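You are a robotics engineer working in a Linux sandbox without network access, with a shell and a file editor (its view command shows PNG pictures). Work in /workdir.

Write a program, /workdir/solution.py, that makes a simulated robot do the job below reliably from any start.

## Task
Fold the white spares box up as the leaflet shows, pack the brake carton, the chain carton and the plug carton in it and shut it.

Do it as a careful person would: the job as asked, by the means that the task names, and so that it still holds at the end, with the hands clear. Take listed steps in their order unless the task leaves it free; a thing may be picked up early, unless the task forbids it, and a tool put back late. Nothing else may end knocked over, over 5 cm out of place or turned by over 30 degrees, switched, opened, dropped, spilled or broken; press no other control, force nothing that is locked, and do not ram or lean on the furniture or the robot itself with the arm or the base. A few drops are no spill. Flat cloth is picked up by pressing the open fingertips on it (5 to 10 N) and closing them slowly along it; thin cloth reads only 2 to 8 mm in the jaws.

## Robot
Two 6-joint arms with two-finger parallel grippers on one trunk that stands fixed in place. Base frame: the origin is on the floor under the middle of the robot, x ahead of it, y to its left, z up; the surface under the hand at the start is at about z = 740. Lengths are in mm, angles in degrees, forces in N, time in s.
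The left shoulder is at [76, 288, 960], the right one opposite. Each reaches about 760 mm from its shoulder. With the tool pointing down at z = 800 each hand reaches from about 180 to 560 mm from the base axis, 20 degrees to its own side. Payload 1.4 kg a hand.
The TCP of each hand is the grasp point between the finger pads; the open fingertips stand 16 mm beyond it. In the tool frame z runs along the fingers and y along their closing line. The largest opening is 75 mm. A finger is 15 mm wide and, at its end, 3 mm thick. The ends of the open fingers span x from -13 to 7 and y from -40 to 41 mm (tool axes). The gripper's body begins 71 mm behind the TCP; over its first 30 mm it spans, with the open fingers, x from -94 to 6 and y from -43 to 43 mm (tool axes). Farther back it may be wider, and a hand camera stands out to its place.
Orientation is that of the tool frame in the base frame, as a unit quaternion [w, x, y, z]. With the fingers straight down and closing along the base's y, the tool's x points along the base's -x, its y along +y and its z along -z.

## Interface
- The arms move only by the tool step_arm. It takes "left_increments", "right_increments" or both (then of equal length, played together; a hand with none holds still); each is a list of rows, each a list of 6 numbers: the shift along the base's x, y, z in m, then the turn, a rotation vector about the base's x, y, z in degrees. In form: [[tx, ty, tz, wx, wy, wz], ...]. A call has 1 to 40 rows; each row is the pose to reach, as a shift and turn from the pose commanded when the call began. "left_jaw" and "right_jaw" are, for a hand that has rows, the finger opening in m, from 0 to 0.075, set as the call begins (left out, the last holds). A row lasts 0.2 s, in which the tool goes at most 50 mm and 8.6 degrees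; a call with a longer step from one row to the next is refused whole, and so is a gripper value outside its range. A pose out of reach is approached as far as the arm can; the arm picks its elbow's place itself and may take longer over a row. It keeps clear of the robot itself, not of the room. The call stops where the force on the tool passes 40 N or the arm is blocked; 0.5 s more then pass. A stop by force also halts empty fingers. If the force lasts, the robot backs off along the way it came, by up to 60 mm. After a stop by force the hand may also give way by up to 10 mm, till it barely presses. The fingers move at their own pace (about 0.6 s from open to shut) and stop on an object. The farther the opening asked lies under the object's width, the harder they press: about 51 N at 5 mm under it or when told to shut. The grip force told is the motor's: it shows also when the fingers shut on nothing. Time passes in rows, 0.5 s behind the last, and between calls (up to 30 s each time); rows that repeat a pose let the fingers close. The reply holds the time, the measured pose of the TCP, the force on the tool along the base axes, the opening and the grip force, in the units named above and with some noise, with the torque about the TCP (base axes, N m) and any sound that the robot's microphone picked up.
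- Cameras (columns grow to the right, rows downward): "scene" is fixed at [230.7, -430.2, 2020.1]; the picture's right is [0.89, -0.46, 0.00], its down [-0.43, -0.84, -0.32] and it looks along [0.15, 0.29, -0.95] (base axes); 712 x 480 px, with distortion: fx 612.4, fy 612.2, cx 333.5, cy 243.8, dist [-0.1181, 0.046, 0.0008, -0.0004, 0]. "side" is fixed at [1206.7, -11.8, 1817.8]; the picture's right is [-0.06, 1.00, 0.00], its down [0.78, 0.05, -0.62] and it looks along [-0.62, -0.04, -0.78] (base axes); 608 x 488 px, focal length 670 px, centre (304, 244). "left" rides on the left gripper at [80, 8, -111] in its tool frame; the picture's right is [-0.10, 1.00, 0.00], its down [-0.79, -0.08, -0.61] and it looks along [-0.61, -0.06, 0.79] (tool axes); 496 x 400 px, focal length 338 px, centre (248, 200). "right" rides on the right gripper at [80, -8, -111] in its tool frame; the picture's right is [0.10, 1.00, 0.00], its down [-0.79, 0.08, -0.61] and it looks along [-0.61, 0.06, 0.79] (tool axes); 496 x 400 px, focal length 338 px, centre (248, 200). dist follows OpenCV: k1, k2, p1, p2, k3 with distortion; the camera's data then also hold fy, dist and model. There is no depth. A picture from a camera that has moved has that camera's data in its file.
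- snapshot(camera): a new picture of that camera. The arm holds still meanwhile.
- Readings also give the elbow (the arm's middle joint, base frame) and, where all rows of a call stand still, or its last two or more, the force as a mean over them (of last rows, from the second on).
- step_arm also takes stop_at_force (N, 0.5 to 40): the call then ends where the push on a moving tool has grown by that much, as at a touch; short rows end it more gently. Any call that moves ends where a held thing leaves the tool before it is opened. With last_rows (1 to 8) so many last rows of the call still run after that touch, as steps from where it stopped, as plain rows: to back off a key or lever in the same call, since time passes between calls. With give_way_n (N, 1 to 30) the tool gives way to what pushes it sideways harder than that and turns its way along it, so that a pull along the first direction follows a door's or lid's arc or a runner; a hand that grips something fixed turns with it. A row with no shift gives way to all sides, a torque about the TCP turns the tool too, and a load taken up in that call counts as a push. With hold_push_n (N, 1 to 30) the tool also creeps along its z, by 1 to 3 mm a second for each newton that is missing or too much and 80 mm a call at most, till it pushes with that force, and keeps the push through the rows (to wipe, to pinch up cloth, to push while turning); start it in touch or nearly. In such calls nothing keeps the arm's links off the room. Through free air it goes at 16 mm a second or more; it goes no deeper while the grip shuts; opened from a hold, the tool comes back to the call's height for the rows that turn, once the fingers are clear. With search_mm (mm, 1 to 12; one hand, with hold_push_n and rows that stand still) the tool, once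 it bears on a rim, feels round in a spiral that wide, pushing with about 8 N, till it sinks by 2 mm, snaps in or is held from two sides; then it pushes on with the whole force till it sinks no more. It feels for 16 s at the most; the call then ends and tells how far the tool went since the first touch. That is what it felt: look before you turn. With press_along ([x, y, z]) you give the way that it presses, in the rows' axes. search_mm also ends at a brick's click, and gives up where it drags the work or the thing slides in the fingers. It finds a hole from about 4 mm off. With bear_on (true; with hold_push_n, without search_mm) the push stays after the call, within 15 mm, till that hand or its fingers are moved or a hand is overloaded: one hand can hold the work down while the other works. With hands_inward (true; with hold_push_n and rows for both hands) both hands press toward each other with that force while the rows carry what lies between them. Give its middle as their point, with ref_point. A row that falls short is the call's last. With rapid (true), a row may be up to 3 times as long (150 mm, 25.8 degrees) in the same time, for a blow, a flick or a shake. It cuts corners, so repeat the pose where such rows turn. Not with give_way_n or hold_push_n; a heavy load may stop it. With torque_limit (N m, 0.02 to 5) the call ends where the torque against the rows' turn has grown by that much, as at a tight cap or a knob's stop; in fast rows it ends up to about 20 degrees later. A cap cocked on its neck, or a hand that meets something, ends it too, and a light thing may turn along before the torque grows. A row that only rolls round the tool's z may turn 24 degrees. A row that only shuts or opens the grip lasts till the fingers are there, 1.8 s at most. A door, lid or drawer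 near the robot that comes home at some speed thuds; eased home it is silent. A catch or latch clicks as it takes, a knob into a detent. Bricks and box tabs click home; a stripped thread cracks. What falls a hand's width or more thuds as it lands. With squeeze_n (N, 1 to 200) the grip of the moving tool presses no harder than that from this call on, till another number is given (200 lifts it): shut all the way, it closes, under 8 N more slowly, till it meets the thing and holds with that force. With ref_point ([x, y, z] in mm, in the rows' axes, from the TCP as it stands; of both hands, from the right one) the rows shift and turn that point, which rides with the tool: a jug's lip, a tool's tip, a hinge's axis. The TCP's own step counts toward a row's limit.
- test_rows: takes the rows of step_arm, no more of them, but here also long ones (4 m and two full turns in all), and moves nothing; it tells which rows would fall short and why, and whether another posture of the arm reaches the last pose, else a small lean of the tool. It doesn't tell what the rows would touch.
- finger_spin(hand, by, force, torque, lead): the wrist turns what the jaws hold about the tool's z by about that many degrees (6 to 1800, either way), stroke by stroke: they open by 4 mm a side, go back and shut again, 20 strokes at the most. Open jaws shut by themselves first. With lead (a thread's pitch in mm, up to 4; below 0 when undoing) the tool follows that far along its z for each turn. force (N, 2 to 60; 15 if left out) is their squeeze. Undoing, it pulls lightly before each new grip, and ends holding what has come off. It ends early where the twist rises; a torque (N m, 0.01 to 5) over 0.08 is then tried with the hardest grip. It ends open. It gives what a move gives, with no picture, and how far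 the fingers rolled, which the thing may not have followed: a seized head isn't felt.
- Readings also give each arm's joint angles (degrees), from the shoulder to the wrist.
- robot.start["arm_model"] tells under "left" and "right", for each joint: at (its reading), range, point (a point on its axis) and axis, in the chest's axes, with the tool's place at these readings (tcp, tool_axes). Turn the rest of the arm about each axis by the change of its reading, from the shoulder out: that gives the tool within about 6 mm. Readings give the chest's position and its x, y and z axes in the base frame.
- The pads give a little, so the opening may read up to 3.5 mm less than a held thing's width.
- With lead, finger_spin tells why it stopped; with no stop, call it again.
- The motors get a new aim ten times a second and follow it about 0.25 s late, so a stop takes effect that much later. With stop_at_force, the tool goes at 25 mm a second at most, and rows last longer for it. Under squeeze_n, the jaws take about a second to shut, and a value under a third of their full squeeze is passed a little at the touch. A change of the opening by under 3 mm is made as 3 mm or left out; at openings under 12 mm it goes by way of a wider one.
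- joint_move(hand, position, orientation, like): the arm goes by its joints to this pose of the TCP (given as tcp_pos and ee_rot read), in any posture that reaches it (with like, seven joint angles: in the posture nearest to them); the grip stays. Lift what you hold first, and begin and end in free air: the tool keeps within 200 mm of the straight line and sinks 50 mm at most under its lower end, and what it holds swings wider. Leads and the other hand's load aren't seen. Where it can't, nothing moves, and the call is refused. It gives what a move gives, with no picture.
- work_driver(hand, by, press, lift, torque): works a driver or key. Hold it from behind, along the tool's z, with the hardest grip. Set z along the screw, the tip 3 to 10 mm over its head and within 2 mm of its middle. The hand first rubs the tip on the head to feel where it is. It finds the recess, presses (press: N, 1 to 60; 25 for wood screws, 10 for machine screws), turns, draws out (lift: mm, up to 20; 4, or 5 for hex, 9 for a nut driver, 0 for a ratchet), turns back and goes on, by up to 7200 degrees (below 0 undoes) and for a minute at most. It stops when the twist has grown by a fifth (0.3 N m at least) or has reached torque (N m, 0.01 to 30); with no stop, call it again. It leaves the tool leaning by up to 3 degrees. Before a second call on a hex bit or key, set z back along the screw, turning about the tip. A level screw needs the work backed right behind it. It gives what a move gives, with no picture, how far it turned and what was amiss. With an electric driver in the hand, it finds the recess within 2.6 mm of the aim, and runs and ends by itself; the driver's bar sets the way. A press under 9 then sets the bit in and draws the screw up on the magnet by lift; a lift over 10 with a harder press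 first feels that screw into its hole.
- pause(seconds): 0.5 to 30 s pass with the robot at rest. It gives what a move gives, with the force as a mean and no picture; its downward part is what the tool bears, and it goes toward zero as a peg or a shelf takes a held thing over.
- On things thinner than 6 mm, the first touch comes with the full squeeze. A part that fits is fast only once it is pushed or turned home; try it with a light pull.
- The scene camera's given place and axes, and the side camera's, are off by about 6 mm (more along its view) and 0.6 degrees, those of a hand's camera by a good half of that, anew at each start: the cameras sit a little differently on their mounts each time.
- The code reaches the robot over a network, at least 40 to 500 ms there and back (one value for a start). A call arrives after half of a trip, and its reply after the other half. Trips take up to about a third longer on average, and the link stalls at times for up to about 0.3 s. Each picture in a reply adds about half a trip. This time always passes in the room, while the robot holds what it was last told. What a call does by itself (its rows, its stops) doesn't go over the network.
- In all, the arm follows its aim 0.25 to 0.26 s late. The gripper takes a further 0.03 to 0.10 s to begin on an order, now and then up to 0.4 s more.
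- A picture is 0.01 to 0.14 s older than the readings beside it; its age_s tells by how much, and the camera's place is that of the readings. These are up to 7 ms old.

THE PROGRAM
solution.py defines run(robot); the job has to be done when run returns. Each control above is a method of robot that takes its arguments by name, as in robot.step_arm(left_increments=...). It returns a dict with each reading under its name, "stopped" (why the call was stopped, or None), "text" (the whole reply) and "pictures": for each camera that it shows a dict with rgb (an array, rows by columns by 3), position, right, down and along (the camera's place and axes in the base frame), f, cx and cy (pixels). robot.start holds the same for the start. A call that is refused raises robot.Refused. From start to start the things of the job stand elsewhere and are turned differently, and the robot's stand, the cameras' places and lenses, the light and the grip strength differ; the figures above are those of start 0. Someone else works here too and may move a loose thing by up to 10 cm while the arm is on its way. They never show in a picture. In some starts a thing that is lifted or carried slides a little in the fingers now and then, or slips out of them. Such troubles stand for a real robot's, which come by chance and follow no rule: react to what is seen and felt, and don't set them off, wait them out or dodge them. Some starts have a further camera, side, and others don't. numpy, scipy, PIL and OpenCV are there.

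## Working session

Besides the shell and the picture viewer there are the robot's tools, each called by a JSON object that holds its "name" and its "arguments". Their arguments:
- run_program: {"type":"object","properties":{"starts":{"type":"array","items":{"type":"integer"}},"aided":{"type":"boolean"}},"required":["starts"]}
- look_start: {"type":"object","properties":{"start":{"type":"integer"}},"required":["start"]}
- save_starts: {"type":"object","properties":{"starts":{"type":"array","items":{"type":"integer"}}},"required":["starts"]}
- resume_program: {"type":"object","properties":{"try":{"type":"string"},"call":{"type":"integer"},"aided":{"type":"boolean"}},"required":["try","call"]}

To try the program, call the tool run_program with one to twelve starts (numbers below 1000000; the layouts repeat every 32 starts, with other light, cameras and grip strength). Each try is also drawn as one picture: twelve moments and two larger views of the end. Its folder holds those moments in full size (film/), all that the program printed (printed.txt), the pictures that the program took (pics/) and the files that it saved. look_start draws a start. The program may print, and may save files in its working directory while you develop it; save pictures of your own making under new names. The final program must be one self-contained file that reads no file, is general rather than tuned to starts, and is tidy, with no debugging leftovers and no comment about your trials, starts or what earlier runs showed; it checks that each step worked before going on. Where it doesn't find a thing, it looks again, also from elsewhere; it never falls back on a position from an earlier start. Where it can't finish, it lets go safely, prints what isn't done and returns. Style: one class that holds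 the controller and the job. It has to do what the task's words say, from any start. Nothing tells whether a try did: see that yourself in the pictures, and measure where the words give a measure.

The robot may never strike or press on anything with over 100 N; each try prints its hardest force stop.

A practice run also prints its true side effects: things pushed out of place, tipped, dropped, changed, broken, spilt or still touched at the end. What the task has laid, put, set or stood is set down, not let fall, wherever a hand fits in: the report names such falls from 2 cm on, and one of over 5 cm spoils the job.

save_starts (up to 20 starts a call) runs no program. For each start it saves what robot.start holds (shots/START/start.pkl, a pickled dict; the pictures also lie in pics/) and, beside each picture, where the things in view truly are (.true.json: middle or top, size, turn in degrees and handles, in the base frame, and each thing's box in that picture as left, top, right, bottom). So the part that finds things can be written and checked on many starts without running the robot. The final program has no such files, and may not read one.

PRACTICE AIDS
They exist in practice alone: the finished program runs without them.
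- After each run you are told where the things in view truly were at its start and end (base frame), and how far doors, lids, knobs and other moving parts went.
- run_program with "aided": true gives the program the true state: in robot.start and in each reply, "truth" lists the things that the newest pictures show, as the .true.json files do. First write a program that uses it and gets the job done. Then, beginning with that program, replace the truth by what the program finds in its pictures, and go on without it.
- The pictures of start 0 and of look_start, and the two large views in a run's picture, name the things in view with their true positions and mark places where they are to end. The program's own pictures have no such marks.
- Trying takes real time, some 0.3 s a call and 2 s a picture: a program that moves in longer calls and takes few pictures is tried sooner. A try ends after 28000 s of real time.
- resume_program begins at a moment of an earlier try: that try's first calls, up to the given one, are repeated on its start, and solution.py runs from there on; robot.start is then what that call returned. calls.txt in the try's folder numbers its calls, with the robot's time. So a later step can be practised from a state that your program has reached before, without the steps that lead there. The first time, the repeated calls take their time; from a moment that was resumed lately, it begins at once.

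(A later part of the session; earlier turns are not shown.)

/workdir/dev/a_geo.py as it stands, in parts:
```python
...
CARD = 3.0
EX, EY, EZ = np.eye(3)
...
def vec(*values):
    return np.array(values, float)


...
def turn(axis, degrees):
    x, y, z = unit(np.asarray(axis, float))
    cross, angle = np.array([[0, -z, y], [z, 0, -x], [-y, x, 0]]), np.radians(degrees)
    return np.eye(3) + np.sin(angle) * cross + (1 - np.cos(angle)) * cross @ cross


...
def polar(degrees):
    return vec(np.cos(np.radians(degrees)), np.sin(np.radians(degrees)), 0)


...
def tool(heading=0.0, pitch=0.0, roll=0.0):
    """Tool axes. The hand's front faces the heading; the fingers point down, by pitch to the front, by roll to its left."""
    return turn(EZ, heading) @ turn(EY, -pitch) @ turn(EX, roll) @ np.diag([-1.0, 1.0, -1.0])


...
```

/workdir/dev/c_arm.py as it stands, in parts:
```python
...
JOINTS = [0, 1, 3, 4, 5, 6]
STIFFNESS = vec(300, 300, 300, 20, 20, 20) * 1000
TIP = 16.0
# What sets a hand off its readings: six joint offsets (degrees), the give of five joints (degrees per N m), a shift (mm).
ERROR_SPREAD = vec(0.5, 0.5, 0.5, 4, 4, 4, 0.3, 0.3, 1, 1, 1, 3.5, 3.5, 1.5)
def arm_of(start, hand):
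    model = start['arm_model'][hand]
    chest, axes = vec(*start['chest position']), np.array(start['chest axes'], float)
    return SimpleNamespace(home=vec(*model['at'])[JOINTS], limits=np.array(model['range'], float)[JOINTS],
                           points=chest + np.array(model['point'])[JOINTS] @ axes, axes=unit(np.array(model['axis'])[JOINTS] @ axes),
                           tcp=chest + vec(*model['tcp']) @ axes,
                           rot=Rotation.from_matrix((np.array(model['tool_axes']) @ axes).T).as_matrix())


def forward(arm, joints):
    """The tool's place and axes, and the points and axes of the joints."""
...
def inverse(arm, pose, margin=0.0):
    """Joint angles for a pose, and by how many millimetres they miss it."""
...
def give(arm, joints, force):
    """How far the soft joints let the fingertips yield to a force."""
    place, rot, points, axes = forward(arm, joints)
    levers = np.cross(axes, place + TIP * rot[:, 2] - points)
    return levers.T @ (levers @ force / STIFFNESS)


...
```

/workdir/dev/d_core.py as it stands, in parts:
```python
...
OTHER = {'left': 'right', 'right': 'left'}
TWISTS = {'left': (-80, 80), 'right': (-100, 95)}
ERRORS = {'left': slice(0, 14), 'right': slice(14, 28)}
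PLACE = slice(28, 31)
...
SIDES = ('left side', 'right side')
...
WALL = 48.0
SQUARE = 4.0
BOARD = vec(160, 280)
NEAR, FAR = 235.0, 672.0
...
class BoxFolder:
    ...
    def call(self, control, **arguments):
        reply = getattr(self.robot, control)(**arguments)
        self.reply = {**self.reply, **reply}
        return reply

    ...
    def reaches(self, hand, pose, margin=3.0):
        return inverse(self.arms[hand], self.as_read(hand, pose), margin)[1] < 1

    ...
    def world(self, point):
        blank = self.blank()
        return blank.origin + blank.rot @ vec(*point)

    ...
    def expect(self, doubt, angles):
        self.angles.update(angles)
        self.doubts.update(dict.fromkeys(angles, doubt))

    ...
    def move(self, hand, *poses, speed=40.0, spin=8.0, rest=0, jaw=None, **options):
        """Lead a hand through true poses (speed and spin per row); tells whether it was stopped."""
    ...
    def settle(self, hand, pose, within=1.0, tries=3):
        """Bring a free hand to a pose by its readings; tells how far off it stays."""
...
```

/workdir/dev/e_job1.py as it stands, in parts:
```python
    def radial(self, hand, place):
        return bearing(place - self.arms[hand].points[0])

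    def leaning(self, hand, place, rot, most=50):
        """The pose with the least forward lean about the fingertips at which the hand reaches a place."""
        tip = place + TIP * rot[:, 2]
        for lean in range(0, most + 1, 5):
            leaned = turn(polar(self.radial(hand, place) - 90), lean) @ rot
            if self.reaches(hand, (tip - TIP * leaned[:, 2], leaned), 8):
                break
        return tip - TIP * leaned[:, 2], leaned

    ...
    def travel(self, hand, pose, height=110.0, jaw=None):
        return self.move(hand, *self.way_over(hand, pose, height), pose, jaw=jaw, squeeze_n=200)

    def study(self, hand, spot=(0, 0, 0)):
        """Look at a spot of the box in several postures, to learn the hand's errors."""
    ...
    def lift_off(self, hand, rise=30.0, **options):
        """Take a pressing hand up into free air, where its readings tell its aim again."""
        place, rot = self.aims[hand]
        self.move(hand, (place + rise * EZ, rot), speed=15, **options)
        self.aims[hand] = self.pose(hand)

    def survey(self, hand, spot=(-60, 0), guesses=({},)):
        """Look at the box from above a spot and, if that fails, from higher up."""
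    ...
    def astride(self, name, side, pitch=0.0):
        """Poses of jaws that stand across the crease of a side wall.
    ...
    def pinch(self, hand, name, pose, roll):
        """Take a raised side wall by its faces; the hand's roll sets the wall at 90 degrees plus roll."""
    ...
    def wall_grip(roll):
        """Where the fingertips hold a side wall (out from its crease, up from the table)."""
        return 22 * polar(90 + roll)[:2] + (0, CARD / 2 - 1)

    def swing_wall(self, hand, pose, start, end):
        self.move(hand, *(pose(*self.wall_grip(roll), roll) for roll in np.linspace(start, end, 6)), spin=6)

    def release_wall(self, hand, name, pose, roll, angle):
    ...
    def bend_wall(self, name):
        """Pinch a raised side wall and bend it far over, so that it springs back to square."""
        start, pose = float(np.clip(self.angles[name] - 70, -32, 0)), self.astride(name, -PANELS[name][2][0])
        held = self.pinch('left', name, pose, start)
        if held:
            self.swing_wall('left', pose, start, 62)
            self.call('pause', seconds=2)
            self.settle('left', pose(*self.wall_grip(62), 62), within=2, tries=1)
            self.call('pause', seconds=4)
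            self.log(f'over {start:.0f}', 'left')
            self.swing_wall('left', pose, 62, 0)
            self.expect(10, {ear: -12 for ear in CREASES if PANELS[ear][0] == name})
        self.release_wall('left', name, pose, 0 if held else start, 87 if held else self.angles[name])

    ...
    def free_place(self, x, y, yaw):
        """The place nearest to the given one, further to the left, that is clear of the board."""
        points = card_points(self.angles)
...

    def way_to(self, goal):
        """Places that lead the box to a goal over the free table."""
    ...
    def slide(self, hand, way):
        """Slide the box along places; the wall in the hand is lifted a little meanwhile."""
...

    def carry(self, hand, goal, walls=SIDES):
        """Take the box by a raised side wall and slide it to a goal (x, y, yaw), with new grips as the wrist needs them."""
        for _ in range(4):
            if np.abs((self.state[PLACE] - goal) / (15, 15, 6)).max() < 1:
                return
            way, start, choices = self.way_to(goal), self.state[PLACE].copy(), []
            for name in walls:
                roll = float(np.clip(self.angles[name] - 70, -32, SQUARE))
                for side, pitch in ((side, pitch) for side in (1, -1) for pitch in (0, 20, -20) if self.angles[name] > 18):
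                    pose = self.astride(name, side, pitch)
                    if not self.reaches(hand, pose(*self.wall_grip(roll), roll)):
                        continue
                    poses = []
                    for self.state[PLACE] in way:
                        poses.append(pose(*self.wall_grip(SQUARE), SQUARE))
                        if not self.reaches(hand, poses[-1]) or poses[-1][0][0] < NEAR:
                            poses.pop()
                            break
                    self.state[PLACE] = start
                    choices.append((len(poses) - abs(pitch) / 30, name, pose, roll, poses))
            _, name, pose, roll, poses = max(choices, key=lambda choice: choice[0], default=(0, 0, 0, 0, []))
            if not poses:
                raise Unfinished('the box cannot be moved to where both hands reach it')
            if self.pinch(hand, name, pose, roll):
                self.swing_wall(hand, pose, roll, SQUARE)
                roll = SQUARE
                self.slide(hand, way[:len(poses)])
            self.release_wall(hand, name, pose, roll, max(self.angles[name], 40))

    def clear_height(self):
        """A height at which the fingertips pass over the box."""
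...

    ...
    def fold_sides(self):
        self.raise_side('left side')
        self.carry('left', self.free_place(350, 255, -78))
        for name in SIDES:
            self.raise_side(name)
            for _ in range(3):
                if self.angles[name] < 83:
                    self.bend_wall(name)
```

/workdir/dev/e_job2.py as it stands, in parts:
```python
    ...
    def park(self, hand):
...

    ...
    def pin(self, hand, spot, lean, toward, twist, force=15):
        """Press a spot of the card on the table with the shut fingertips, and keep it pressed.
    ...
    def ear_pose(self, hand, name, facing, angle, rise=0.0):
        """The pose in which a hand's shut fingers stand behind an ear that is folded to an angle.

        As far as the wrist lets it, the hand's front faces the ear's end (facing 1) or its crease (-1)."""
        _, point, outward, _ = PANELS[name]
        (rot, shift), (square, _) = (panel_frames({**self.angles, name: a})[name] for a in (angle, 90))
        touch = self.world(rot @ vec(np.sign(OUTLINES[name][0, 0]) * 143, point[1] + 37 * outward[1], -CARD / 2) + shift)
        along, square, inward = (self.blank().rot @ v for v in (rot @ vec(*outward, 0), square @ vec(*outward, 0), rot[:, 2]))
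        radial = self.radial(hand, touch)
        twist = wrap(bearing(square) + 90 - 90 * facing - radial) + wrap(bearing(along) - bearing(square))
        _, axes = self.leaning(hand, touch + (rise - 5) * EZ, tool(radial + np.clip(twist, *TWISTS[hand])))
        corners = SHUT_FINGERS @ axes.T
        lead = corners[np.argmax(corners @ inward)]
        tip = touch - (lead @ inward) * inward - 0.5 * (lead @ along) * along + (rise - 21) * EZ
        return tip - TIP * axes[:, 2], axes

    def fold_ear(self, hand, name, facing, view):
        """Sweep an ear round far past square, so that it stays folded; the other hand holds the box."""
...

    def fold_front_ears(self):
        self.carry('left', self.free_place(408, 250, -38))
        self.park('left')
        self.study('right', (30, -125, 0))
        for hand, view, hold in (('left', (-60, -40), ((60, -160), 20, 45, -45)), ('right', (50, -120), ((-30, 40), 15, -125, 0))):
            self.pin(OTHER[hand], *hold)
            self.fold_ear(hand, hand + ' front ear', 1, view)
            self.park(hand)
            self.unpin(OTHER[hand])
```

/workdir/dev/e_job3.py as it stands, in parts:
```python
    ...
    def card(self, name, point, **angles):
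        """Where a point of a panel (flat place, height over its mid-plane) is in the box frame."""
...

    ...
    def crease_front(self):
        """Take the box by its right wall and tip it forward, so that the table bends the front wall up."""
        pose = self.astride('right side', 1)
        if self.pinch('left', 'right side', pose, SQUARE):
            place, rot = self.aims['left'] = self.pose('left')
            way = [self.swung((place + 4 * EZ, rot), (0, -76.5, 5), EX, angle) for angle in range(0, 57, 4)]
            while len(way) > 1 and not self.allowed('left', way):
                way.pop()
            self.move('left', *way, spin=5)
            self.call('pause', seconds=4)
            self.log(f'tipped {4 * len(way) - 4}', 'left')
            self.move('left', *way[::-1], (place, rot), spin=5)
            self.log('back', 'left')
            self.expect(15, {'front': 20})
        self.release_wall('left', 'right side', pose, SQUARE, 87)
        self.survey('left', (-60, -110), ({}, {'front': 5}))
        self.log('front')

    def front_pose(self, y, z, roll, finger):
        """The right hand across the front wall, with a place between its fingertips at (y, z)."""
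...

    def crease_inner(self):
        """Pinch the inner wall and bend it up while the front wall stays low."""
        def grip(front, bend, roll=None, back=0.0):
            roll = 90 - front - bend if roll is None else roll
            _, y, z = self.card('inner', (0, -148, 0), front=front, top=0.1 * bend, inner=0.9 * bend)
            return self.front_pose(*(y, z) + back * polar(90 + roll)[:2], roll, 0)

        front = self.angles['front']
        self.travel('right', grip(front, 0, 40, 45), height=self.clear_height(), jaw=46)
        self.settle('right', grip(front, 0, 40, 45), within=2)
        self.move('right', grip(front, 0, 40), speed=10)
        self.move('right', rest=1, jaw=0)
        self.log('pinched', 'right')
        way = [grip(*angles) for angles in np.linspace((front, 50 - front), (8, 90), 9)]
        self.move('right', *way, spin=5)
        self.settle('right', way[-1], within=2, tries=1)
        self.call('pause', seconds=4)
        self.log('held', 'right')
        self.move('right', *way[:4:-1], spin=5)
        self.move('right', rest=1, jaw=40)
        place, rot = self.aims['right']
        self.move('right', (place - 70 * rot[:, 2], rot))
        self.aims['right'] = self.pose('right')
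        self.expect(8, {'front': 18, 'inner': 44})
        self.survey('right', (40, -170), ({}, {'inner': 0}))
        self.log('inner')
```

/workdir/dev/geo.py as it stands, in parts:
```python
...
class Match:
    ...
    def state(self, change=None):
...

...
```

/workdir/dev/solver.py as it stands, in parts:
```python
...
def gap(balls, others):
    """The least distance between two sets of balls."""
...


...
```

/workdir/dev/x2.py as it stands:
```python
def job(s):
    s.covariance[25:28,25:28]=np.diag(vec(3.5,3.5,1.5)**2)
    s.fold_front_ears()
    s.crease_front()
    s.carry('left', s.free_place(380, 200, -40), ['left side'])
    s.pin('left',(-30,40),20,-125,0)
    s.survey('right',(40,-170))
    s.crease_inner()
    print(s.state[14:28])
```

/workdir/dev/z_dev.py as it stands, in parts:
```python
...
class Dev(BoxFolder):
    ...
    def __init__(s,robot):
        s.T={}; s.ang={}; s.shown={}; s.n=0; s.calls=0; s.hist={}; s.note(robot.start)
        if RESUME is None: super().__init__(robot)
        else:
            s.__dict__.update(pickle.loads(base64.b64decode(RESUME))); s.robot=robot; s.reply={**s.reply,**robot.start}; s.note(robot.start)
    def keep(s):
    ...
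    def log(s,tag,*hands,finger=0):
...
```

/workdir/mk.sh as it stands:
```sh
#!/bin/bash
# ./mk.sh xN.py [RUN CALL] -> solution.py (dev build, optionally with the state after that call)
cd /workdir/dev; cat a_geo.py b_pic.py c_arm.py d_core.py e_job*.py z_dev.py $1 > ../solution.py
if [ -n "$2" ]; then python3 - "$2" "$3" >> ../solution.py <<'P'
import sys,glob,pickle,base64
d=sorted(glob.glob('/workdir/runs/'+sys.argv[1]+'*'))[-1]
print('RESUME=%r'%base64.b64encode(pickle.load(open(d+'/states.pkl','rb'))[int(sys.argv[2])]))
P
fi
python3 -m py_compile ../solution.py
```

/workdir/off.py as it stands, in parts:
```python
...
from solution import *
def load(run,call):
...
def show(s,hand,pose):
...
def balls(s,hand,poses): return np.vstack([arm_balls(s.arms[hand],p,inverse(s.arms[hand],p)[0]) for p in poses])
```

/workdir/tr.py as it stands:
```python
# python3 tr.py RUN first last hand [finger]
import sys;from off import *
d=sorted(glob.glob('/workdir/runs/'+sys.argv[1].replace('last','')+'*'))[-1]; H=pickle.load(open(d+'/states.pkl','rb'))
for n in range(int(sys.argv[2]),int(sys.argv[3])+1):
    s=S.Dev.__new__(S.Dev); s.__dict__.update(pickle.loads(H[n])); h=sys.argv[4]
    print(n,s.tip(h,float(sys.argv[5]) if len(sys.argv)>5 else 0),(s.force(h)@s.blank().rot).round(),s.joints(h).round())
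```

{"name": "resume_program", "arguments": {"try": "051_start4", "call": 123, "aided": true}}

```text
start 4: the program ran to its end; ended at 393 s after 106 calls; force stops 0; side effects: spares box is still touched; picture: runs/053_start4/film.png
truly, at the start (base frame, mm): white spares box middle [410.0, 186.0, 741.0], turned -98.0 degrees; brake carton middle [234.0, -101.0, 762.0], turned -72.0 degrees; white spares box inside top [412.0, 186.0, 743.0], turned -98.0 degrees; chain carton middle [316.0, -80.0, 761.0], turned -82.0 degrees; plug carton middle [399.0, -60.0, 763.0], turned -73.0 degrees; spares board middle [311.0, -82.0, 746.0], turned -76.0 degrees; white spares box front wall middle [310.0, 201.0, 741.0], turned to -0.0 degrees (shut 90.0, open 0.0); white spares box right front ear middle [291.0, 82.0, 741.0], turned to -0.0 degrees (shut 90.0, open 0.0); white spares box wall top middle [283.0, 205.0, 741.0], turned to -0.0 degrees (shut 90.0, open 0.0); white spares box inner wall middle [257.0, 208.0, 741.0], turned to -0.0 degrees (shut 90.0, open 0.0); white spares box right side middle [393.0, 67.0, 741.0], turned to 0.0 degrees (shut 90.0, open 0.0); white spares box left front ear middle [326.0, 320.0, 741.0], turned to -0.0 degrees (shut 90.0, open 0.0); white spares box left side middle [427.0, 305.0, 741.0], turned to 0.0 degrees (shut 90.0, open 0.0); white spares box back wall middle [510.0, 171.0, 741.0], turned to -0.0 degrees (shut 90.0, open 0.0); white spares box right back ear middle [492.0, 52.0, 741.0], turned to 0.0 degrees (shut 90.0, open 0.0); white spares box left back ear middle [527.0, 291.0, 741.0], turned to 0.0 degrees (shut 90.0, open 0.0)
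truly, at the end (base frame, mm): white spares box middle [379.0, 213.0, 741.0], turned -39.0 degrees; brake carton middle [234.0, -101.0, 762.0], turned -72.0 degrees; white spares box inside top [380.0, 215.0, 743.0], turned -39.0 degrees; chain carton middle [316.0, -81.0, 761.0], turned -82.0 degrees; plug carton middle [399.0, -60.0, 763.0], turned -73.0 degrees; white spares box back wall middle [442.0, 291.0, 741.0], turned to 0.1 degrees (shut 90.0, open 0.0); white spares box left side middle [304.0, 274.0, 766.0], turned to 89.5 degrees (shut 90.0, open 0.0); white spares box left back ear middle [359.0, 357.0, 765.0], turned to -19.0 degrees (shut 90.0, open 0.0); white spares box left front ear middle [276.0, 195.0, 766.0], turned to 78.3 degrees (shut 90.0, open 0.0); white spares box right side middle [454.0, 152.0, 766.0], turned to 88.1 degrees (shut 90.0, open 0.0); white spares box right back ear middle [523.0, 223.0, 765.0], turned to -17.9 degrees (shut 90.0, open 0.0); white spares box lid middle [503.0, 365.0, 742.0], turned to -0.1 degrees (shut 90.0, open 0.0); white spares box front wall middle [315.0, 135.0, 742.0], turned to -0.0 degrees (shut 90.0, open 0.0); white spares box right front ear middle [392.0, 71.0, 765.0], turned to -5.3 degrees (shut 90.0, open 0.0); white spares box inner wall middle [281.0, 93.0, 743.0], turned to -1.4 degrees (shut 90.0, open 0.0); white spares box wall top middle [298.0, 114.0, 742.0], turned to 3.3 degrees (shut 90.0, open 0.0)
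truly, parts that move: white spares box front wall turns from 90 (shut) to 0 (open) degrees: -0 at the start, -1.5 to 4.4 on the way, -0 at the end; white spares box right front ear turns from 90 (shut) to 0 (open) degrees: -0 at the start, -17.6 to -0 on the way, -5.3 at the end; white spares box wall top turns from 90 (shut) to 0 (open) degrees: -0 at the start, -0.2 to 17.1 on the way, 3.3 at the end; white spares box inner wall turns from 90 (shut) to 0 (open) degrees: -0 at the start, -2.2 to 13.4 on the way, -1.4 at the end; white spares box right side turns from 90 (shut) to 0 (open) degrees: 0 at the start, 0 to 132.4 on the way, 88.1 at the end; white spares box left front ear turns from 90 (shut) to 0 (open) degrees: -0 at the start, -19.9 to 137.4 on the way, 78.3 at the end; white spares box left side turns from 90 (shut) to 0 (open) degrees: 0 at the start, 0 to 93.7 on the way, 89.5 at the end; white spares box back wall turns from 90 (shut) to 0 (open) degrees: -0 at the start, -1.3 to 7 on the way, 0.1 at the end
[193 #128] pinched: l tip[-99.2  -0.5  27.3] F[1 1 2] w2 ls=93 box(342, 249, -77, 0)
[200 #132] carried [408. 250. -38.]: l tip[-95.4  -0.   28.1] F[0 0 2] w2  box(409, 244, -38, 0)
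[203 #135] let go: ls=89
   #149 stopped in row 2 (right hand): touch
[225 #150] pinned: r tip[  63.4 -171.9   -1.8] F[ 2  3 10] w0 
[244 #157] ear over: l tip[-71.4 -45.4  27.5] F[ 1 -1  1] w0 r tip[  65.3 -169.5   -3.3] F[ 2  1 16] w0 lfe=137 ls=76 box(447, 231, -50, 0)
[250 #160] ear done: lfe=79 ls=81
   #167 stopped in row 5 (left hand): touch
[267 #168] pinned: l tip[-28.7  42.4   2.2] F[-2 -1 15] w0  box(445, 226, -50, 0)
   #171 right hand SHORT: row 13 (row 13: the arm can't take that pose from this posture; short by 4.0 mm and 1.0 degrees)
   #172 right hand SHORT: row 1 (row 1: the arm can't take that pose from this posture; short by 7.0 mm and 2.0 degrees)
   #173 right hand SHORT: row 1 (row 1: the arm can't take that pose from this posture; short by 7.0 mm and 3.0 degrees)
[289 #176] ear over: r tip[ 68.2 -36.9  31.8] F[ 3 -6  2] w0 l tip[-33.   41.3   1.9] F[ 1  2 17] w0 rfe=-5 iw=1 rs=132
[297 #179] ear done: rs=88
[318 #187] pinched: l tip[99.7  0.  25.8] F[-2 -1  1] w2 rs=94 box(447, 222, -50, 0)
[326 #190] tipped 56: l tip[100.2 -46.2  99.9] F[-3  4 10] w2 fw=4 wt=17 iw=13 bw=-1 box(426, 201, -50, 37)
[330 #191] back: l tip[101.3  11.   33.4] F[-1 -4 10] w2 fw=1 wt=6 iw=1 rs=95 bw=7 rw=1 box(453, 222, -49, 7)
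[333 #194] let go: fw=-0 rs=88 bw=-0 lbe=-19 box(452, 222, -49, 0)
[339 #197] front: 
[347 #203] pinched: l tip[-101.4   -0.7   28.3] F[1 0 2] w2 ls=92 box(450, 223, -50, 0)
[353 #207] carried [380. 220. -40.]: l tip[-96.6  -1.3  30.8] F[-1 -1  4] w2  box(379, 214, -39, 1)
[356 #210] let go: ls=90 box(379, 214, -39, 0)
   #214 stopped in row 6 (left hand): touch
[364 #215] pinned: l tip[-30.   42.2   2. ] F[-1 -1 14] w0 
   #220 right hand SHORT: row 5 (row 5: the arm would meet the robot's body; short by 11.0 mm and 0.0 degrees)
[376 #221] pinched: r tip[  29.5 -155.8   12.9] F[-1  1  3] w0 wt=3 iw=-1 box(379, 213, -39, 0)
[386 #224] held: r tip[  30.  -127.4   26.9] F[ 0 -1  0] w0 
[393 #229] inner: 
[ 0.3 -0.  -0.3  3.5  2.  -2.5  0.1 -0.1  0.4  0.5  0.3  0.4  0.1 -0.1]
```

```bash
cd /workdir; sed -i "s/TWISTS = {'left': (-80, 80), 'right': (-100, 95)}/TWISTS = {'left': (-80, 80), 'right': (-100, 95)}/" dev/d_core.py; ./mk.sh x2.py 051 123; cat > /tmp/q.py <<'E'
import sys; sys.path.insert(0,'/workdir')
from off import *
s=load('052',169)
for W in ((420,250,-30),):
  s.state[PLACE]=vec(*W); hand='right'
  for name in ('left front ear','right front ear'):
    P=[s.ear_pose(hand,name,-1,a) for a in np.linspace(-32,146,7)]
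    for p in P: print('  ',show(s,hand,p),s.reaches(hand,p),p[0].round(),forward(s.arms[hand],inverse(s.arms[hand],p)[0])[2][3].round())
    B=balls(s,hand,P); o=OTHER[hand]
    for spot,lean,toward,twist in [((-30,40),15,-125,0),((0,50),15,-125,0),((30,50),15,-110,0),((30,50),20,-90,30),((0,50),20,-90,-30),((0,50),10,-90,60),((0,100),10,-90,0),((0,160),0,0,0)]:
        tip=s.world((*spot,3)); radial=s.radial(o,tip); rot=turn(polar(radial+toward-90),lean)@tool(radial+twist); pose=(tip-16*rot[:,2],rot)
        j=inverse(s.arms[o],pose,3)
        print(name,spot,lean,toward,twist,'gap',round(gap(balls(s,o,[pose]),B)),j[0].round(),round(j[1]), np.linalg.norm(give(s.arms[o],j[0],-20*EZ)).round())
E
python3 /tmp/q.py
```

```text
   r tip[-129.  -93.   25.] lean 15 to -1 twist -42 True [260. 230. 781.] [ 273.  186. 1021.]
   r tip[-113. -104.   26.] lean 15 to -1 twist -11 True [268. 212. 782.] [ 267.  190. 1025.]
   r tip[ -93. -106.   27.] lean 15 to -1 twist 22 True [285. 201. 783.] [ 260.  187. 1025.]
   r tip[-77. -98.  28.] lean 10 to -1 twist 53 True [303. 201. 784.] [ 260.  188. 1023.]
   r tip[-67. -82.  29.] lean 10 to -0 twist 84 True [320. 210. 785.] [ 263.  191. 1021.]
   r tip[-52. -60.  30.] lean 15 to 1 twist 96 True [343. 220. 785.] [ 274.  181. 1016.]
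   r tip[-59. -47.  29.] lean 15 to 2 twist 97 True [344. 235. 785.] [ 272.  184. 1014.]
left front ear (-30, 40) 15 -125 0 gap 28 [-5. 52. 85. 53. 79. -6.] 0 22.0
left front ear (0, 50) 15 -125 0 gap 44 [-4. 58. 72. 59. 79. -6.] 0 23.0
left front ear (30, 50) 15 -110 0 gap 47 [-2. 61. 66. 59. 76. -6.] 0 22.0
left front ear (30, 50) 20 -90 30 gap 37 [-7. 57. 76. 51. 70. 19.] 0 25.0
left front ear (0, 50) 20 -90 -30 gap 65 [ -5.  48.  89.  45.  70. -36.] 0 16.0
left front ear (0, 50) 10 -90 60 gap 5 [-9. 47. 94. 41. 80. 50.] 0 20.0
left front ear (0, 100) 10 -90 0 gap 68 [-9. 54. 77. 49. 80. -4.] 0 16.0
left front ear (0, 160) 0 0 0 gap 64 [-11.  63.  60.  57.  90.  -0.] 0 17.0
   r tip[128. -93.  26.] lean 15 to 1 twist 49 False [481. 102. 781.] [ 420.   86. 1018.]
   r tip[ 112. -105.   26.] lean 15 to 1 twist 18 True [462. 100. 782.] [ 425.   80. 1023.]
   r tip[  93. -106.   27.] lean 15 to 1 twist -15 True [445. 109. 783.] [ 429.   76. 1024.]
   r tip[ 76. -97.  28.] lean 15 to 1 twist -47 True [434. 125. 783.] [ 434.   78. 1023.]
   r tip[ 66. -80.  28.] lean 15 to 0 twist -77 True [434. 144. 784.] [ 432.   78. 1018.]
   r tip[ 60. -60.  29.] lean 15 to -0 twist -100 True [440. 164. 784.] [ 428.   84. 1014.]
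   r tip[ 60. -42.  29.] lean 20 to -2 twist -101 True [447. 179. 784.] [ 421.   84. 1007.]
right front ear (-30, 40) 15 -125 0 gap 55 [-5. 52. 85. 53. 79. -6.] 0 22.0
right front ear (0, 50) 15 -125 0 gap 49 [-4. 58. 72. 59. 79. -6.] 0 23.0
right front ear (30, 50) 15 -110 0 gap 45 [-2. 61. 66. 59. 76. -6.] 0 22.0
right front ear (30, 50) 20 -90 30 gap 20 [-7. 57. 76. 51. 70. 19.] 0 25.0
right front ear (0, 50) 20 -90 -30 gap 64 [ -5.  48.  89.  45.  70. -36.] 0 16.0
right front ear (0, 50) 10 -90 60 gap -13 [-9. 47. 94. 41. 80. 50.] 0 20.0
right front ear (0, 100) 10 -90 0 gap 79 [-9. 54. 77. 49. 80. -4.] 0 16.0
right front ear (0, 160) 0 0 0 gap 107 [-11.  63.  60.  57.  90.  -0.] 0 17.0
```

```bash
cd /workdir; python3 - <<'E'
s=open('dev/e_job2.py').read()
a=s.index("    def fold_front_ears(self")
s=s[:a]+'''    def fold_front_ears(self):
        self.carry('left', self.free_place(420, 250, -30))
        self.park('left')
        self.study('right', (30, -125, 0))
        self.pin('left', (0, 50), 15, -90, -30, 18)
        for name, view in (('left front ear', (-40, -130)), ('right front ear', (50, -130))):
            self.fold_ear('right', name, -1, view)
        self.park('right')
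        self.lift_off('left', 35)
'''
s=s.replace("self.leaning(hand, touch + (rise - 5) * EZ, tool","self.leaning(hand, touch - 12 * inward + (rise - 5) * EZ, tool")
open('dev/e_job2.py','w').write(s)
E
./mk.sh x2.py 051 123
```

```text
(no output)
```

{"name": "resume_program", "arguments": {"try": "051_start4", "call": 123, "aided": true}}

```text
start 4: the program ran to its end; ended at 247 s after 40 calls; force stops 0; side effects: spares box is still touched; picture: runs/054_start4/film.png
truly, at the start (base frame, mm): white spares box middle [410.0, 186.0, 741.0], turned -98.0 degrees; brake carton middle [234.0, -101.0, 762.0], turned -72.0 degrees; white spares box inside top [412.0, 186.0, 743.0], turned -98.0 degrees; chain carton middle [316.0, -80.0, 761.0], turned -82.0 degrees; plug carton middle [399.0, -60.0, 763.0], turned -73.0 degrees; spares board middle [311.0, -82.0, 746.0], turned -76.0 degrees; white spares box front wall middle [310.0, 201.0, 741.0], turned to -0.0 degrees (shut 90.0, open 0.0); white spares box right front ear middle [291.0, 82.0, 741.0], turned to -0.0 degrees (shut 90.0, open 0.0); white spares box wall top middle [283.0, 205.0, 741.0], turned to -0.0 degrees (shut 90.0, open 0.0); white spares box inner wall middle [257.0, 208.0, 741.0], turned to -0.0 degrees (shut 90.0, open 0.0); white spares box right side middle [393.0, 67.0, 741.0], turned to 0.0 degrees (shut 90.0, open 0.0); white spares box left front ear middle [326.0, 320.0, 741.0], turned to -0.0 degrees (shut 90.0, open 0.0); white spares box left side middle [427.0, 305.0, 741.0], turned to 0.0 degrees (shut 90.0, open 0.0); white spares box back wall middle [510.0, 171.0, 741.0], turned to -0.0 degrees (shut 90.0, open 0.0); white spares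 box right back ear middle [492.0, 52.0, 741.0], turned to 0.0 degrees (shut 90.0, open 0.0); white spares box left back ear middle [527.0, 291.0, 741.0], turned to 0.0 degrees (shut 90.0, open 0.0)
truly, at the end (base frame, mm): white spares box middle [420.0, 243.0, 741.0], turned -30.0 degrees; brake carton middle [234.0, -101.0, 762.0], turned -72.0 degrees; white spares box inside top [421.0, 245.0, 743.0], turned -30.0 degrees; chain carton middle [316.0, -81.0, 761.0], turned -82.0 degrees; plug carton middle [399.0, -60.0, 763.0], turned -73.0 degrees; white spares box back wall middle [470.0, 331.0, 741.0], turned to 0.2 degrees (shut 90.0, open 0.0); white spares box left front ear middle [290.0, 200.0, 766.0], turned to 9.2 degrees (shut 90.0, open 0.0); white spares box left side middle [336.0, 291.0, 766.0], turned to 89.1 degrees (shut 90.0, open 0.0); white spares box right side middle [505.0, 195.0, 766.0], turned to 88.2 degrees (shut 90.0, open 0.0); white spares box right back ear middle [561.0, 277.0, 765.0], turned to -17.9 degrees (shut 90.0, open 0.0); white spares box left back ear middle [377.0, 382.0, 765.0], turned to -20.2 degrees (shut 90.0, open 0.0); white spares box wall top middle [357.0, 132.0, 742.0], turned to 1.3 degrees (shut 90.0, open 0.0); white spares box front wall middle [370.0, 156.0, 742.0], turned to 0.9 degrees (shut 90.0, open 0.0); white spares box inner wall middle [343.0, 109.0, 744.0], turned to 1.0 degrees (shut 90.0, open 0.0); white spares box lid middle [518.0, 414.0, 742.0], turned to -0.2 degrees (shut 90.0, open 0.0); white spares box left lid wing middle [423.0, 471.0, 742.0], turned to 0.2 degrees (shut 90.0, open 0.0)
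truly, parts that move: white spares box front wall turns from 90 (shut) to 0 (open) degrees: -0 at the start, -0 to 0.9 on the way, 0.9 at the end; white spares box right front ear turns from 90 (shut) to 0 (open) degrees: -0 at the start, -17.6 to -0 on the way, -17.6 at the end; white spares box wall top turns from 90 (shut) to 0 (open) degrees: -0 at the start, -0 to 1.3 on the way, 1.3 at the end; white spares box inner wall turns from 90 (shut) to 0 (open) degrees: -0 at the start, -0 to 1 on the way, 1 at the end; white spares box right side turns from 90 (shut) to 0 (open) degrees: 0 at the start, 0 to 88.4 on the way, 88.2 at the end; white spares box left front ear turns from 90 (shut) to 0 (open) degrees: -0 at the start, -19.9 to 14.1 on the way, 9.2 at the end; white spares box left side turns from 90 (shut) to 0 (open) degrees: 0 at the start, 0 to 93.9 on the way, 89.1 at the end; white spares box back wall turns from 90 (shut) to 0 (open) degrees: -0 at the start, -0.1 to 0.2 on the way, 0.2 at the end
[194 #128] pinched: l tip[-99.2  -0.6  27.3] F[ 1 -2  2] w2 ls=93 box(342, 249, -77, 0)
[201 #132] carried [420. 250. -30.]: l tip[-95.1  -2.1  28.7] F[0 2 2] w2  box(420, 244, -30, 0)
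[204 #135] let go: ls=89
   #149 stopped in row 5 (left hand): touch
[228 #150] pinned: l tip[ 0.9 49.8  0.9] F[-1  0 20] w0  box(420, 243, -30, 0)
   #156 right hand SHORT: row 12 (row 12: the arm can't take that pose from this posture; short by 4.0 mm and 5.0 degrees)
   #157 right hand SHORT: row 2 (row 2: the arm can't take that pose from this posture; short by 8.0 mm and 7.0 degrees)
[243 #158] ear over: r tip[ -93.3 -106.4   25.6] F[0 0 0] w0 l tip[-0.4 49.7  1.2] F[ 1  2 19] w0 lfe=14 ls=92
   #159 right hand SHORT: row 1 (row 1: the arm can't take that pose from this posture; short by 12.0 mm and 4.0 degrees)
   #160 right hand SHORT: row 2 (row 2: the arm would meet the other arm; short by 32.0 mm and 2.0 degrees)
   #161 look r FAILED (np.int64(56), np.float64(0.54))
   #162 right hand SHORT: row 1 (row 1: the arm would meet the other arm; short by 29.0 mm and 5.0 degrees)
   #163 look r FAILED (np.int64(56), np.float64(0.55))
Traceback (most recent call last):
  File "solution.py", line 1114, in run
    try: job(s)
         ~~~^^^
  File "solution.py", line 1119, in job
    s.fold_front_ears()
    ~~~~~~~~~~~~~~~~~^^
  File "solution.py", line 992, in fold_front_ears
    self.fold_ear('right', name, -1, view)
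    ~~~~~~~~~~~~~^^^^^^^^^^^^^^^^^^^^^^^^^
  File "solution.py", line 983, in fold_ear
    self.survey(hand, view, ({}, {name: 45}))
    ~~~~~~~~~~~^^^^^^^^^^^^^^^^^^^^^^^^^^^^^^
  File "solution.py", line 701, in survey
    raise Unfinished('the box is lost from sight')
<run_path>.Unfinished: the box is lost from sight
```

```bash
cd /workdir; python3 tr.py 054 152 163 right; python3 tr.py 054 152 152 left; python3 tr.py 053 170 174 right; grep -h "can't take" runs/*/printed.txt | cut -c1-110 | sort | uniq -c | head; python3 - <<'E'
import cv2,glob
fs=sorted(glob.glob('/workdir/runs/054_start4/film/*')); print(fs[-4:])
E
```

```text
152 [ -42.4 -133.2  129.5] [  1. -11.  -2.] [60. 53. 48. 61. 89.  4.]
153 [-127.4 -101.3   63.3] [ 1. -6. -1.] [66. 66. 38. 57. 88. 42.]
154 [-126.8  -96.5   65. ] [  1. -10.   1.] [66. 70. 30. 62. 88. 42.]
155 [-125.5  -92.6   66.4] [ 1. -6. -0.] [66. 74. 22. 66. 88. 41.]
156 [ -98.1 -104.7   26.1] [ 1. -5.  0.] [67. 79. 20. 66. 88. -6.]
157 [ -93.3 -106.3   25.7] [0. 0. 0.] [ 67.  81.  17.  68.  89. -13.]
158 [ -93.3 -106.4   25.6] [-0. -0.  0.] [ 67.  81.  17.  68.  89. -13.]
159 [ -91.3 -109.1   24.6] [-1.  2. -1.] [ 67.  81.  16.  69.  89. -14.]
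160 [ -92.9 -107.6   65.5] [-2.  8. -0.] [ 67.  70.  30.  64.  89. -14.]
161 [ -92.9 -107.6   65.5] [-2.  8. -0.] [ 67.  70.  30.  64.  89. -14.]
162 [ -92.9 -107.7   64.5] [-1.  7.  0.] [ 67.  70.  30.  63.  89. -14.]
163 [ -92.9 -107.7   64.5] [-1.  7.  0.] [ 67.  70.  30.  63.  89. -14.]
152 [-0.7 50.   1.1] [ 3.  2. 19.] [ -3.  54.  79.  55.  72. -28.]
170 [  49.2 -116.4  129.9] [ 1. -9. -3.] [52. 59. 37. 65. 88.  2.]
171 [143.9 -87.7  73.1] [ 0. -4.  2.] [ 45.  72.  24.  78.  87. -92.]
172 [141.9 -81.2  65.6] [ 1. -4.  0.] [ 46.  75.  19.  78.  87. -92.]
173 [142.5 -87.4  57.3] [ 2. -5. -5.] [ 46.  77.  17.  80.  87. -92.]
174 [ 75.3 -49.3  25.5] [-1. 11.  0.] [ 50.  68.  44.  40.  89. -22.]
      1    #156 right hand SHORT: row 12 (row 12: the arm can't take that pose from this posture; short by 4.0 mm and 
      1    #157 right hand SHORT: row 2 (row 2: the arm can't take that pose from this posture; short by 8.0 mm and 7.
      1    #159 right hand SHORT: row 1 (row 1: the arm can't take that pose from this posture; short by 12.0 mm and 4
      1    #171 right hand SHORT: row 13 (row 13: the arm can't take that pose from this posture; short by 4.0 mm and 
      1    #172 right hand SHORT: row 1 (row 1: the arm can't take that pose from this posture; short by 7.0 mm and 2.
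      1    #173 right hand SHORT: row 1 (row 1: the arm can't take that pose from this posture; short by 7.0 mm and 3.
      1    #227 left hand SHORT: row 9 (row 9: the arm can't take that pose from this posture; short by 20.0 mm and 5.
      1    #228 left hand SHORT: row 1 (row 1: the arm can't take that pose from this posture; short by 20.0 mm and 3.
      1    #229 left hand SHORT: row 1 (row 1: the arm can't take that pose from this posture; short by 20.0 mm and 2.
      1 {'stopped': None, 'text': "left hand would fall short: row 2 (row 2: the arm can't take that pose from this po
['/workdir/runs/054_start4/film/08_237s.png', '/workdir/runs/054_start4/film/09_237s.png', '/workdir/runs/054_start4/film/10_247s.png', '/workdir/runs/054_start4/film/11_247s.png']
```

```bash
cd /workdir; python3 - <<'E'
def sub(f,a,b):
    s=open(f).read(); assert s.count(a)==1,(f,a,s.count(a)); open(f,'w').write(s.replace(a,b))
sub('dev/c_arm.py',"""    return SimpleNamespace(home=vec(*model['at'])[JOINTS], limits=np.array(model['range'], float)[JOINTS],
""","""    limits = np.array(model['range'], float)[JOINTS]
    limits[2] = ELBOW
    return SimpleNamespace(home=vec(*model['at'])[JOINTS], limits=limits,
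""")
sub('dev/c_arm.py',"TIP = 16.0\n","ELBOW = (24, 143)\nTIP = 16.0\n")
sub('dev/e_job1.py',"leaned), 8)","leaned), 11)")
sub('dev/e_job1.py',"def leaning(self, hand, place, rot, most=50):","def leaning(self, hand, place, rot, least=0, most=50):")
sub('dev/e_job1.py',"range(0, most + 1, 5)","range(least, most + 1, 5)")
sub('dev/e_job2.py',"np.clip(twist, *TWISTS[hand])))","np.clip(twist, *TWISTS[hand])), 25)")
sub('dev/e_job2.py',"(-40, -130)","(10, -140)")
sub('dev/z_dev.py',"s.robot=robot; s.reply={**s.reply,**robot.start};","s.robot=robot; s.reply={**s.reply,**robot.start}; [a.limits.__setitem__(2,ELBOW) for a in s.arms.values()];")
E
cat > dev/x2.py <<'E'
def job(s):
    for name, view in (('left front ear', (10, -140)), ('right front ear', (50, -130))):
        s.fold_ear('right', name, -1, view)
    s.park('right'); s.lift_off('left', 35)
    s.crease_front()
    s.carry('left', s.free_place(380, 200, -40), ['left side'])
    s.pin('left',(-30,40),20,-125,0)
    s.survey('right',(40,-170))
    s.crease_inner()
E
./mk.sh x2.py 054 150
```

```text
(no output)
```

{"name": "resume_program", "arguments": {"try": "054_start4", "call": 150, "aided": true}}

```text
start 4: the program ran to its end; ended at 365 s after 75 calls; force stops 0; side effects: spares box is still touched; picture: runs/055_start4/film.png
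truly, at the start (base frame, mm): white spares box middle [410.0, 186.0, 741.0], turned -98.0 degrees; brake carton middle [234.0, -101.0, 762.0], turned -72.0 degrees; white spares box inside top [412.0, 186.0, 743.0], turned -98.0 degrees; chain carton middle [316.0, -80.0, 761.0], turned -82.0 degrees; plug carton middle [399.0, -60.0, 763.0], turned -73.0 degrees; spares board middle [311.0, -82.0, 746.0], turned -76.0 degrees; white spares box front wall middle [310.0, 201.0, 741.0], turned to -0.0 degrees (shut 90.0, open 0.0); white spares box right front ear middle [291.0, 82.0, 741.0], turned to -0.0 degrees (shut 90.0, open 0.0); white spares box wall top middle [283.0, 205.0, 741.0], turned to -0.0 degrees (shut 90.0, open 0.0); white spares box inner wall middle [257.0, 208.0, 741.0], turned to -0.0 degrees (shut 90.0, open 0.0); white spares box right side middle [393.0, 67.0, 741.0], turned to 0.0 degrees (shut 90.0, open 0.0); white spares box left front ear middle [326.0, 320.0, 741.0], turned to -0.0 degrees (shut 90.0, open 0.0); white spares box left side middle [427.0, 305.0, 741.0], turned to 0.0 degrees (shut 90.0, open 0.0); white spares box back wall middle [510.0, 171.0, 741.0], turned to -0.0 degrees (shut 90.0, open 0.0); white spares box right back ear middle [492.0, 52.0, 741.0], turned to 0.0 degrees (shut 90.0, open 0.0); white spares box left back ear middle [527.0, 291.0, 741.0], turned to 0.0 degrees (shut 90.0, open 0.0)
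truly, at the end (base frame, mm): white spares box middle [381.0, 213.0, 741.0], turned -39.0 degrees; brake carton middle [234.0, -101.0, 762.0], turned -72.0 degrees; white spares box inside top [382.0, 215.0, 743.0], turned -39.0 degrees; chain carton middle [316.0, -81.0, 761.0], turned -82.0 degrees; plug carton middle [399.0, -60.0, 763.0], turned -73.0 degrees; white spares box back wall middle [445.0, 291.0, 741.0], turned to 0.1 degrees (shut 90.0, open 0.0); white spares box left side middle [306.0, 275.0, 766.0], turned to 89.1 degrees (shut 90.0, open 0.0); white spares box left back ear middle [361.0, 357.0, 765.0], turned to -20.0 degrees (shut 90.0, open 0.0); white spares box right side middle [456.0, 152.0, 766.0], turned to 88.6 degrees (shut 90.0, open 0.0); white spares box right back ear middle [525.0, 223.0, 765.0], turned to -18.1 degrees (shut 90.0, open 0.0); white spares box lid middle [506.0, 365.0, 742.0], turned to -0.1 degrees (shut 90.0, open 0.0); white spares box front wall middle [317.0, 136.0, 745.0], turned to 8.3 degrees (shut 90.0, open 0.0); white spares box inner wall middle [283.0, 94.0, 752.0], turned to -1.4 degrees (shut 90.0, open 0.0); white spares box right front ear middle [383.0, 107.0, 766.0], turned to 75.1 degrees (shut 90.0, open 0.0); white spares box wall top middle [300.0, 115.0, 749.0], turned to -1.5 degrees (shut 90.0, open 0.0); white spares box left front ear middle [233.0, 206.0, 765.0], turned to -25.1 degrees (shut 90.0, open 0.0)
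truly, parts that move: white spares box front wall turns from 90 (shut) to 0 (open) degrees: -0 at the start, -0.5 to 32.6 on the way, 8.3 at the end; white spares box right front ear turns from 90 (shut) to 0 (open) degrees: -0 at the start, -17.6 to 130.4 on the way, 75.1 at the end; white spares box wall top turns from 90 (shut) to 0 (open) degrees: -0 at the start, -1.9 to 7.6 on the way, -1.5 at the end; white spares box inner wall turns from 90 (shut) to 0 (open) degrees: -0 at the start, -1.5 to 6.1 on the way, -1.4 at the end; white spares box right side turns from 90 (shut) to 0 (open) degrees: 0 at the start, 0 to 92.2 on the way, 88.6 at the end; white spares box left front ear turns from 90 (shut) to 0 (open) degrees: -0 at the start, -46.6 to -0 on the way, -25.1 at the end; white spares box left side turns from 90 (shut) to 0 (open) degrees: 0 at the start, 0 to 143 on the way, 89.1 at the end; white spares box back wall turns from 90 (shut) to 0 (open) degrees: -0 at the start, -1.4 to 6.2 on the way, 0.1 at the end
   #156 right hand SHORT: row 3 (row 3: the arm would meet the robot's body; short by 4.0 mm and 0.0 degrees)
[243 #158] ear over: r tip[-61.5 -36.8  29. ] F[-3  5  2] w0 l tip[ 1.2 49.4  1.1] F[ 1  1 19] w0 lfe=-22 ls=143 lbe=-22
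[249 #161] ear done: lfe=-20 ls=89 lbe=-20
[267 #169] ear over: r tip[ 59.2 -41.1  26.9] F[-2 -4  2] w0 l tip[ 1.2 49.8  1. ] F[ 0  1 20] w0 rfe=130 wt=1 rs=83
[273 #172] ear done: rfe=75 rs=82
[286 #180] pinched: l tip[100.4  -1.5  25.2] F[-4  0  2] w2 rs=92 box(423, 241, -29, 0)
[295 #183] tipped 56: l tip[100.9 -52.9  84.8] F[-3  2  4] w2 fw=33 rfe=84 wt=8 iw=6 rs=89 lfe=-47 ls=108 bw=-1 box(412, 217, -34, 46)
[299 #184] back: l tip[98.5  7.4 32.2] F[-6 -4 10] w2 fw=1 rfe=76 wt=1 iw=1 rs=92 ls=91 bw=6 box(423, 243, -29, 6)
[302 #187] let go: fw=9 rfe=75 rs=89 lfe=-25 ls=89 bw=-0 box(423, 243, -29, 0)
   #188 look l FAILED (np.int64(91), np.float64(0.58))
[309 #192] front: 
[318 #198] pinched: l tip[-98.   -0.6  26.2] F[-2 -1  3] w2 ls=93 lw=1 box(420, 245, -28, 0)
[323 #202] carried [380. 220. -40.]: l tip[-96.3  -0.3  27.7] F[ 0 -1  2] w2  box(381, 214, -39, 0)
[326 #205] let go: ls=89
   #210 stopped in row 6 (left hand): touch
[335 #211] pinned: l tip[-27.1  42.6   3. ] F[-2 -1 14] w0 
   #214 right hand SHORT: row 14 (row 14: the arm would meet the robot's body; short by 2.0 mm and 9.0 degrees)
[348 #217] pinched: r tip[  31.4 -146.9   16.6] F[ 0 -3  2] w0 wt=-2 iw=-2
[357 #220] held: r tip[  30.5 -129.6   24.6] F[-1  6 -1] w0  box(381, 213, -39, 0)
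[365 #225] inner:
```

```bash
cd /workdir; python3 - <<'E'
def sub(f,a,b):
    s=open(f).read(); assert s.count(a)==1,(f,a,s.count(a)); open(f,'w').write(s.replace(a,b))
f='dev/e_job1.py'
sub('dev/d_core.py',"SQUARE = 4.0\n","SQUARE, SPLAYED = 4.0, -19.0\n")
sub(f,"""            self.swing_wall('left', pose, 62, 0)
""","""            self.swing_wall('left', pose, 62, SPLAYED)
""")
sub(f,"pose, 0 if held else start, 87 if held","pose, SPLAYED if held else start, 75 if held")
sub(f,"def carry(self, hand, goal, walls=SIDES):","def carry(self, hand, goal, walls=SIDES, upright=SPLAYED):")
sub(f,"roll = float(np.clip(self.angles[name] - 70, -32, SQUARE))","roll = float(np.clip(self.angles[name] - 70, -32, upright))")
sub(f,"pose(*self.wall_grip(SQUARE), SQUARE)","pose(*self.wall_grip(upright), upright)")
sub(f,"""roll, SQUARE)
                roll = SQUARE""","""roll, upright)
                roll = upright""")
sub(f,"""            for _ in range(3):
                if self.angles[name] < 83:
                    self.bend_wall(name)
""","""            for _ in range(3):
                self.bend_wall(name)
                if self.angles[name] > 66:
                    break
""")
f='dev/e_job2.py'
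sub(f,"point[1] + 37 *","point[1] + 42 *")
sub(f,"self.free_place(420, 250, -30)","self.free_place(435, 248, -27)")
s=open('dev/e_job3.py').read()
s=s.replace("            place, rot = self.aims['left'] = self.pose('left')\n","            self.slide('left', self.way_to(self.free_place(410, 245, -37)))\n            place, rot = self.aims['left']\n")
s=s.replace("(place + 4 * EZ, rot), (0, -76.5, 5), EX, angle) for angle in range(0, 57, 4)","(place + 2 * EZ, rot), (0, -76.5, 3), EX, angle) for angle in range(0, 61, 4)")
a=s.index("    def crease_inner(self")
s=s[:a]+'''    def crease_inner(self):
        """Hook the edge of the inner wall and lift it, pinch it, and bend it up while the front wall stays low."""
        def hook(front, depth, below=0.0):
            _, y, z = self.card('inner', (0, -178, -CARD / 2), front=front)
            y, z = (y, z) - depth * polar(90 + 48)[:2] + below * polar(180 + 48)[:2]
            return self.front_pose(y, max(z, 3.0), 48, -17)

        def grip(front, bend):
            _, y, z = self.card('inner', (0, -150, 0), front=front, top=0.1 * bend, inner=0.9 * bend)
            return self.front_pose(y, z, 90 - front - bend, 0)

        front = self.angles['front']
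        self.travel('right', hook(front, -25, 8), height=self.clear_height(), jaw=34)
        self.settle('right', hook(front, -25, 8), within=2)
        self.move('right', hook(front, 8, 8), hook(front, 14, 6), speed=8)
        self.settle('right', hook(front, 14, 6), within=2, tries=1)
        self.log('hooked', 'right', finger=-17)
        self.move('right', *(hook(angle, 14) for angle in np.linspace(front, 36, 4)), hook(36, 28), speed=8)
        self.log('lifted', 'right', finger=-17)
        self.move('right', grip(34, 8), rest=2, jaw=0)
        self.log('pinched', 'right')
        way = [grip(*angles) for angles in np.linspace((34, 8), (8, 90), 9)]
        self.move('right', *way, spin=5)
        self.call('pause', seconds=4)
        self.log('held', 'right')
        self.move('right', *way[:4:-1], spin=5)
        self.move('right', rest=1, jaw=40)
        place, rot = self.aims['right']
        self.move('right', (place - 70 * rot[:, 2], rot))
        self.aims['right'] = self.pose('right')
        self.expect(8, {'front': 18, 'inner': 44})
        self.survey('right', (40, -170), ({}, {'inner': 0}))
        self.log('inner')
'''
open('dev/e_job3.py','w').write(s)
E
cat > dev/x2.py <<'E'
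def job(s):
    pose=s.astride('right side',-1)
    s.pinch('left','right side',pose,-5); s.swing_wall('left',pose,-5,SPLAYED); s.release_wall('left','right side',pose,SPLAYED,75)
    s.fold_front_ears()
    s.crease_front()
    s.pin('left',(0,50),15,-90,-30)
    s.survey('right',(40,-170))
    s.crease_inner()
E
./mk.sh x2.py 051 123
```

```text
(no output)
```

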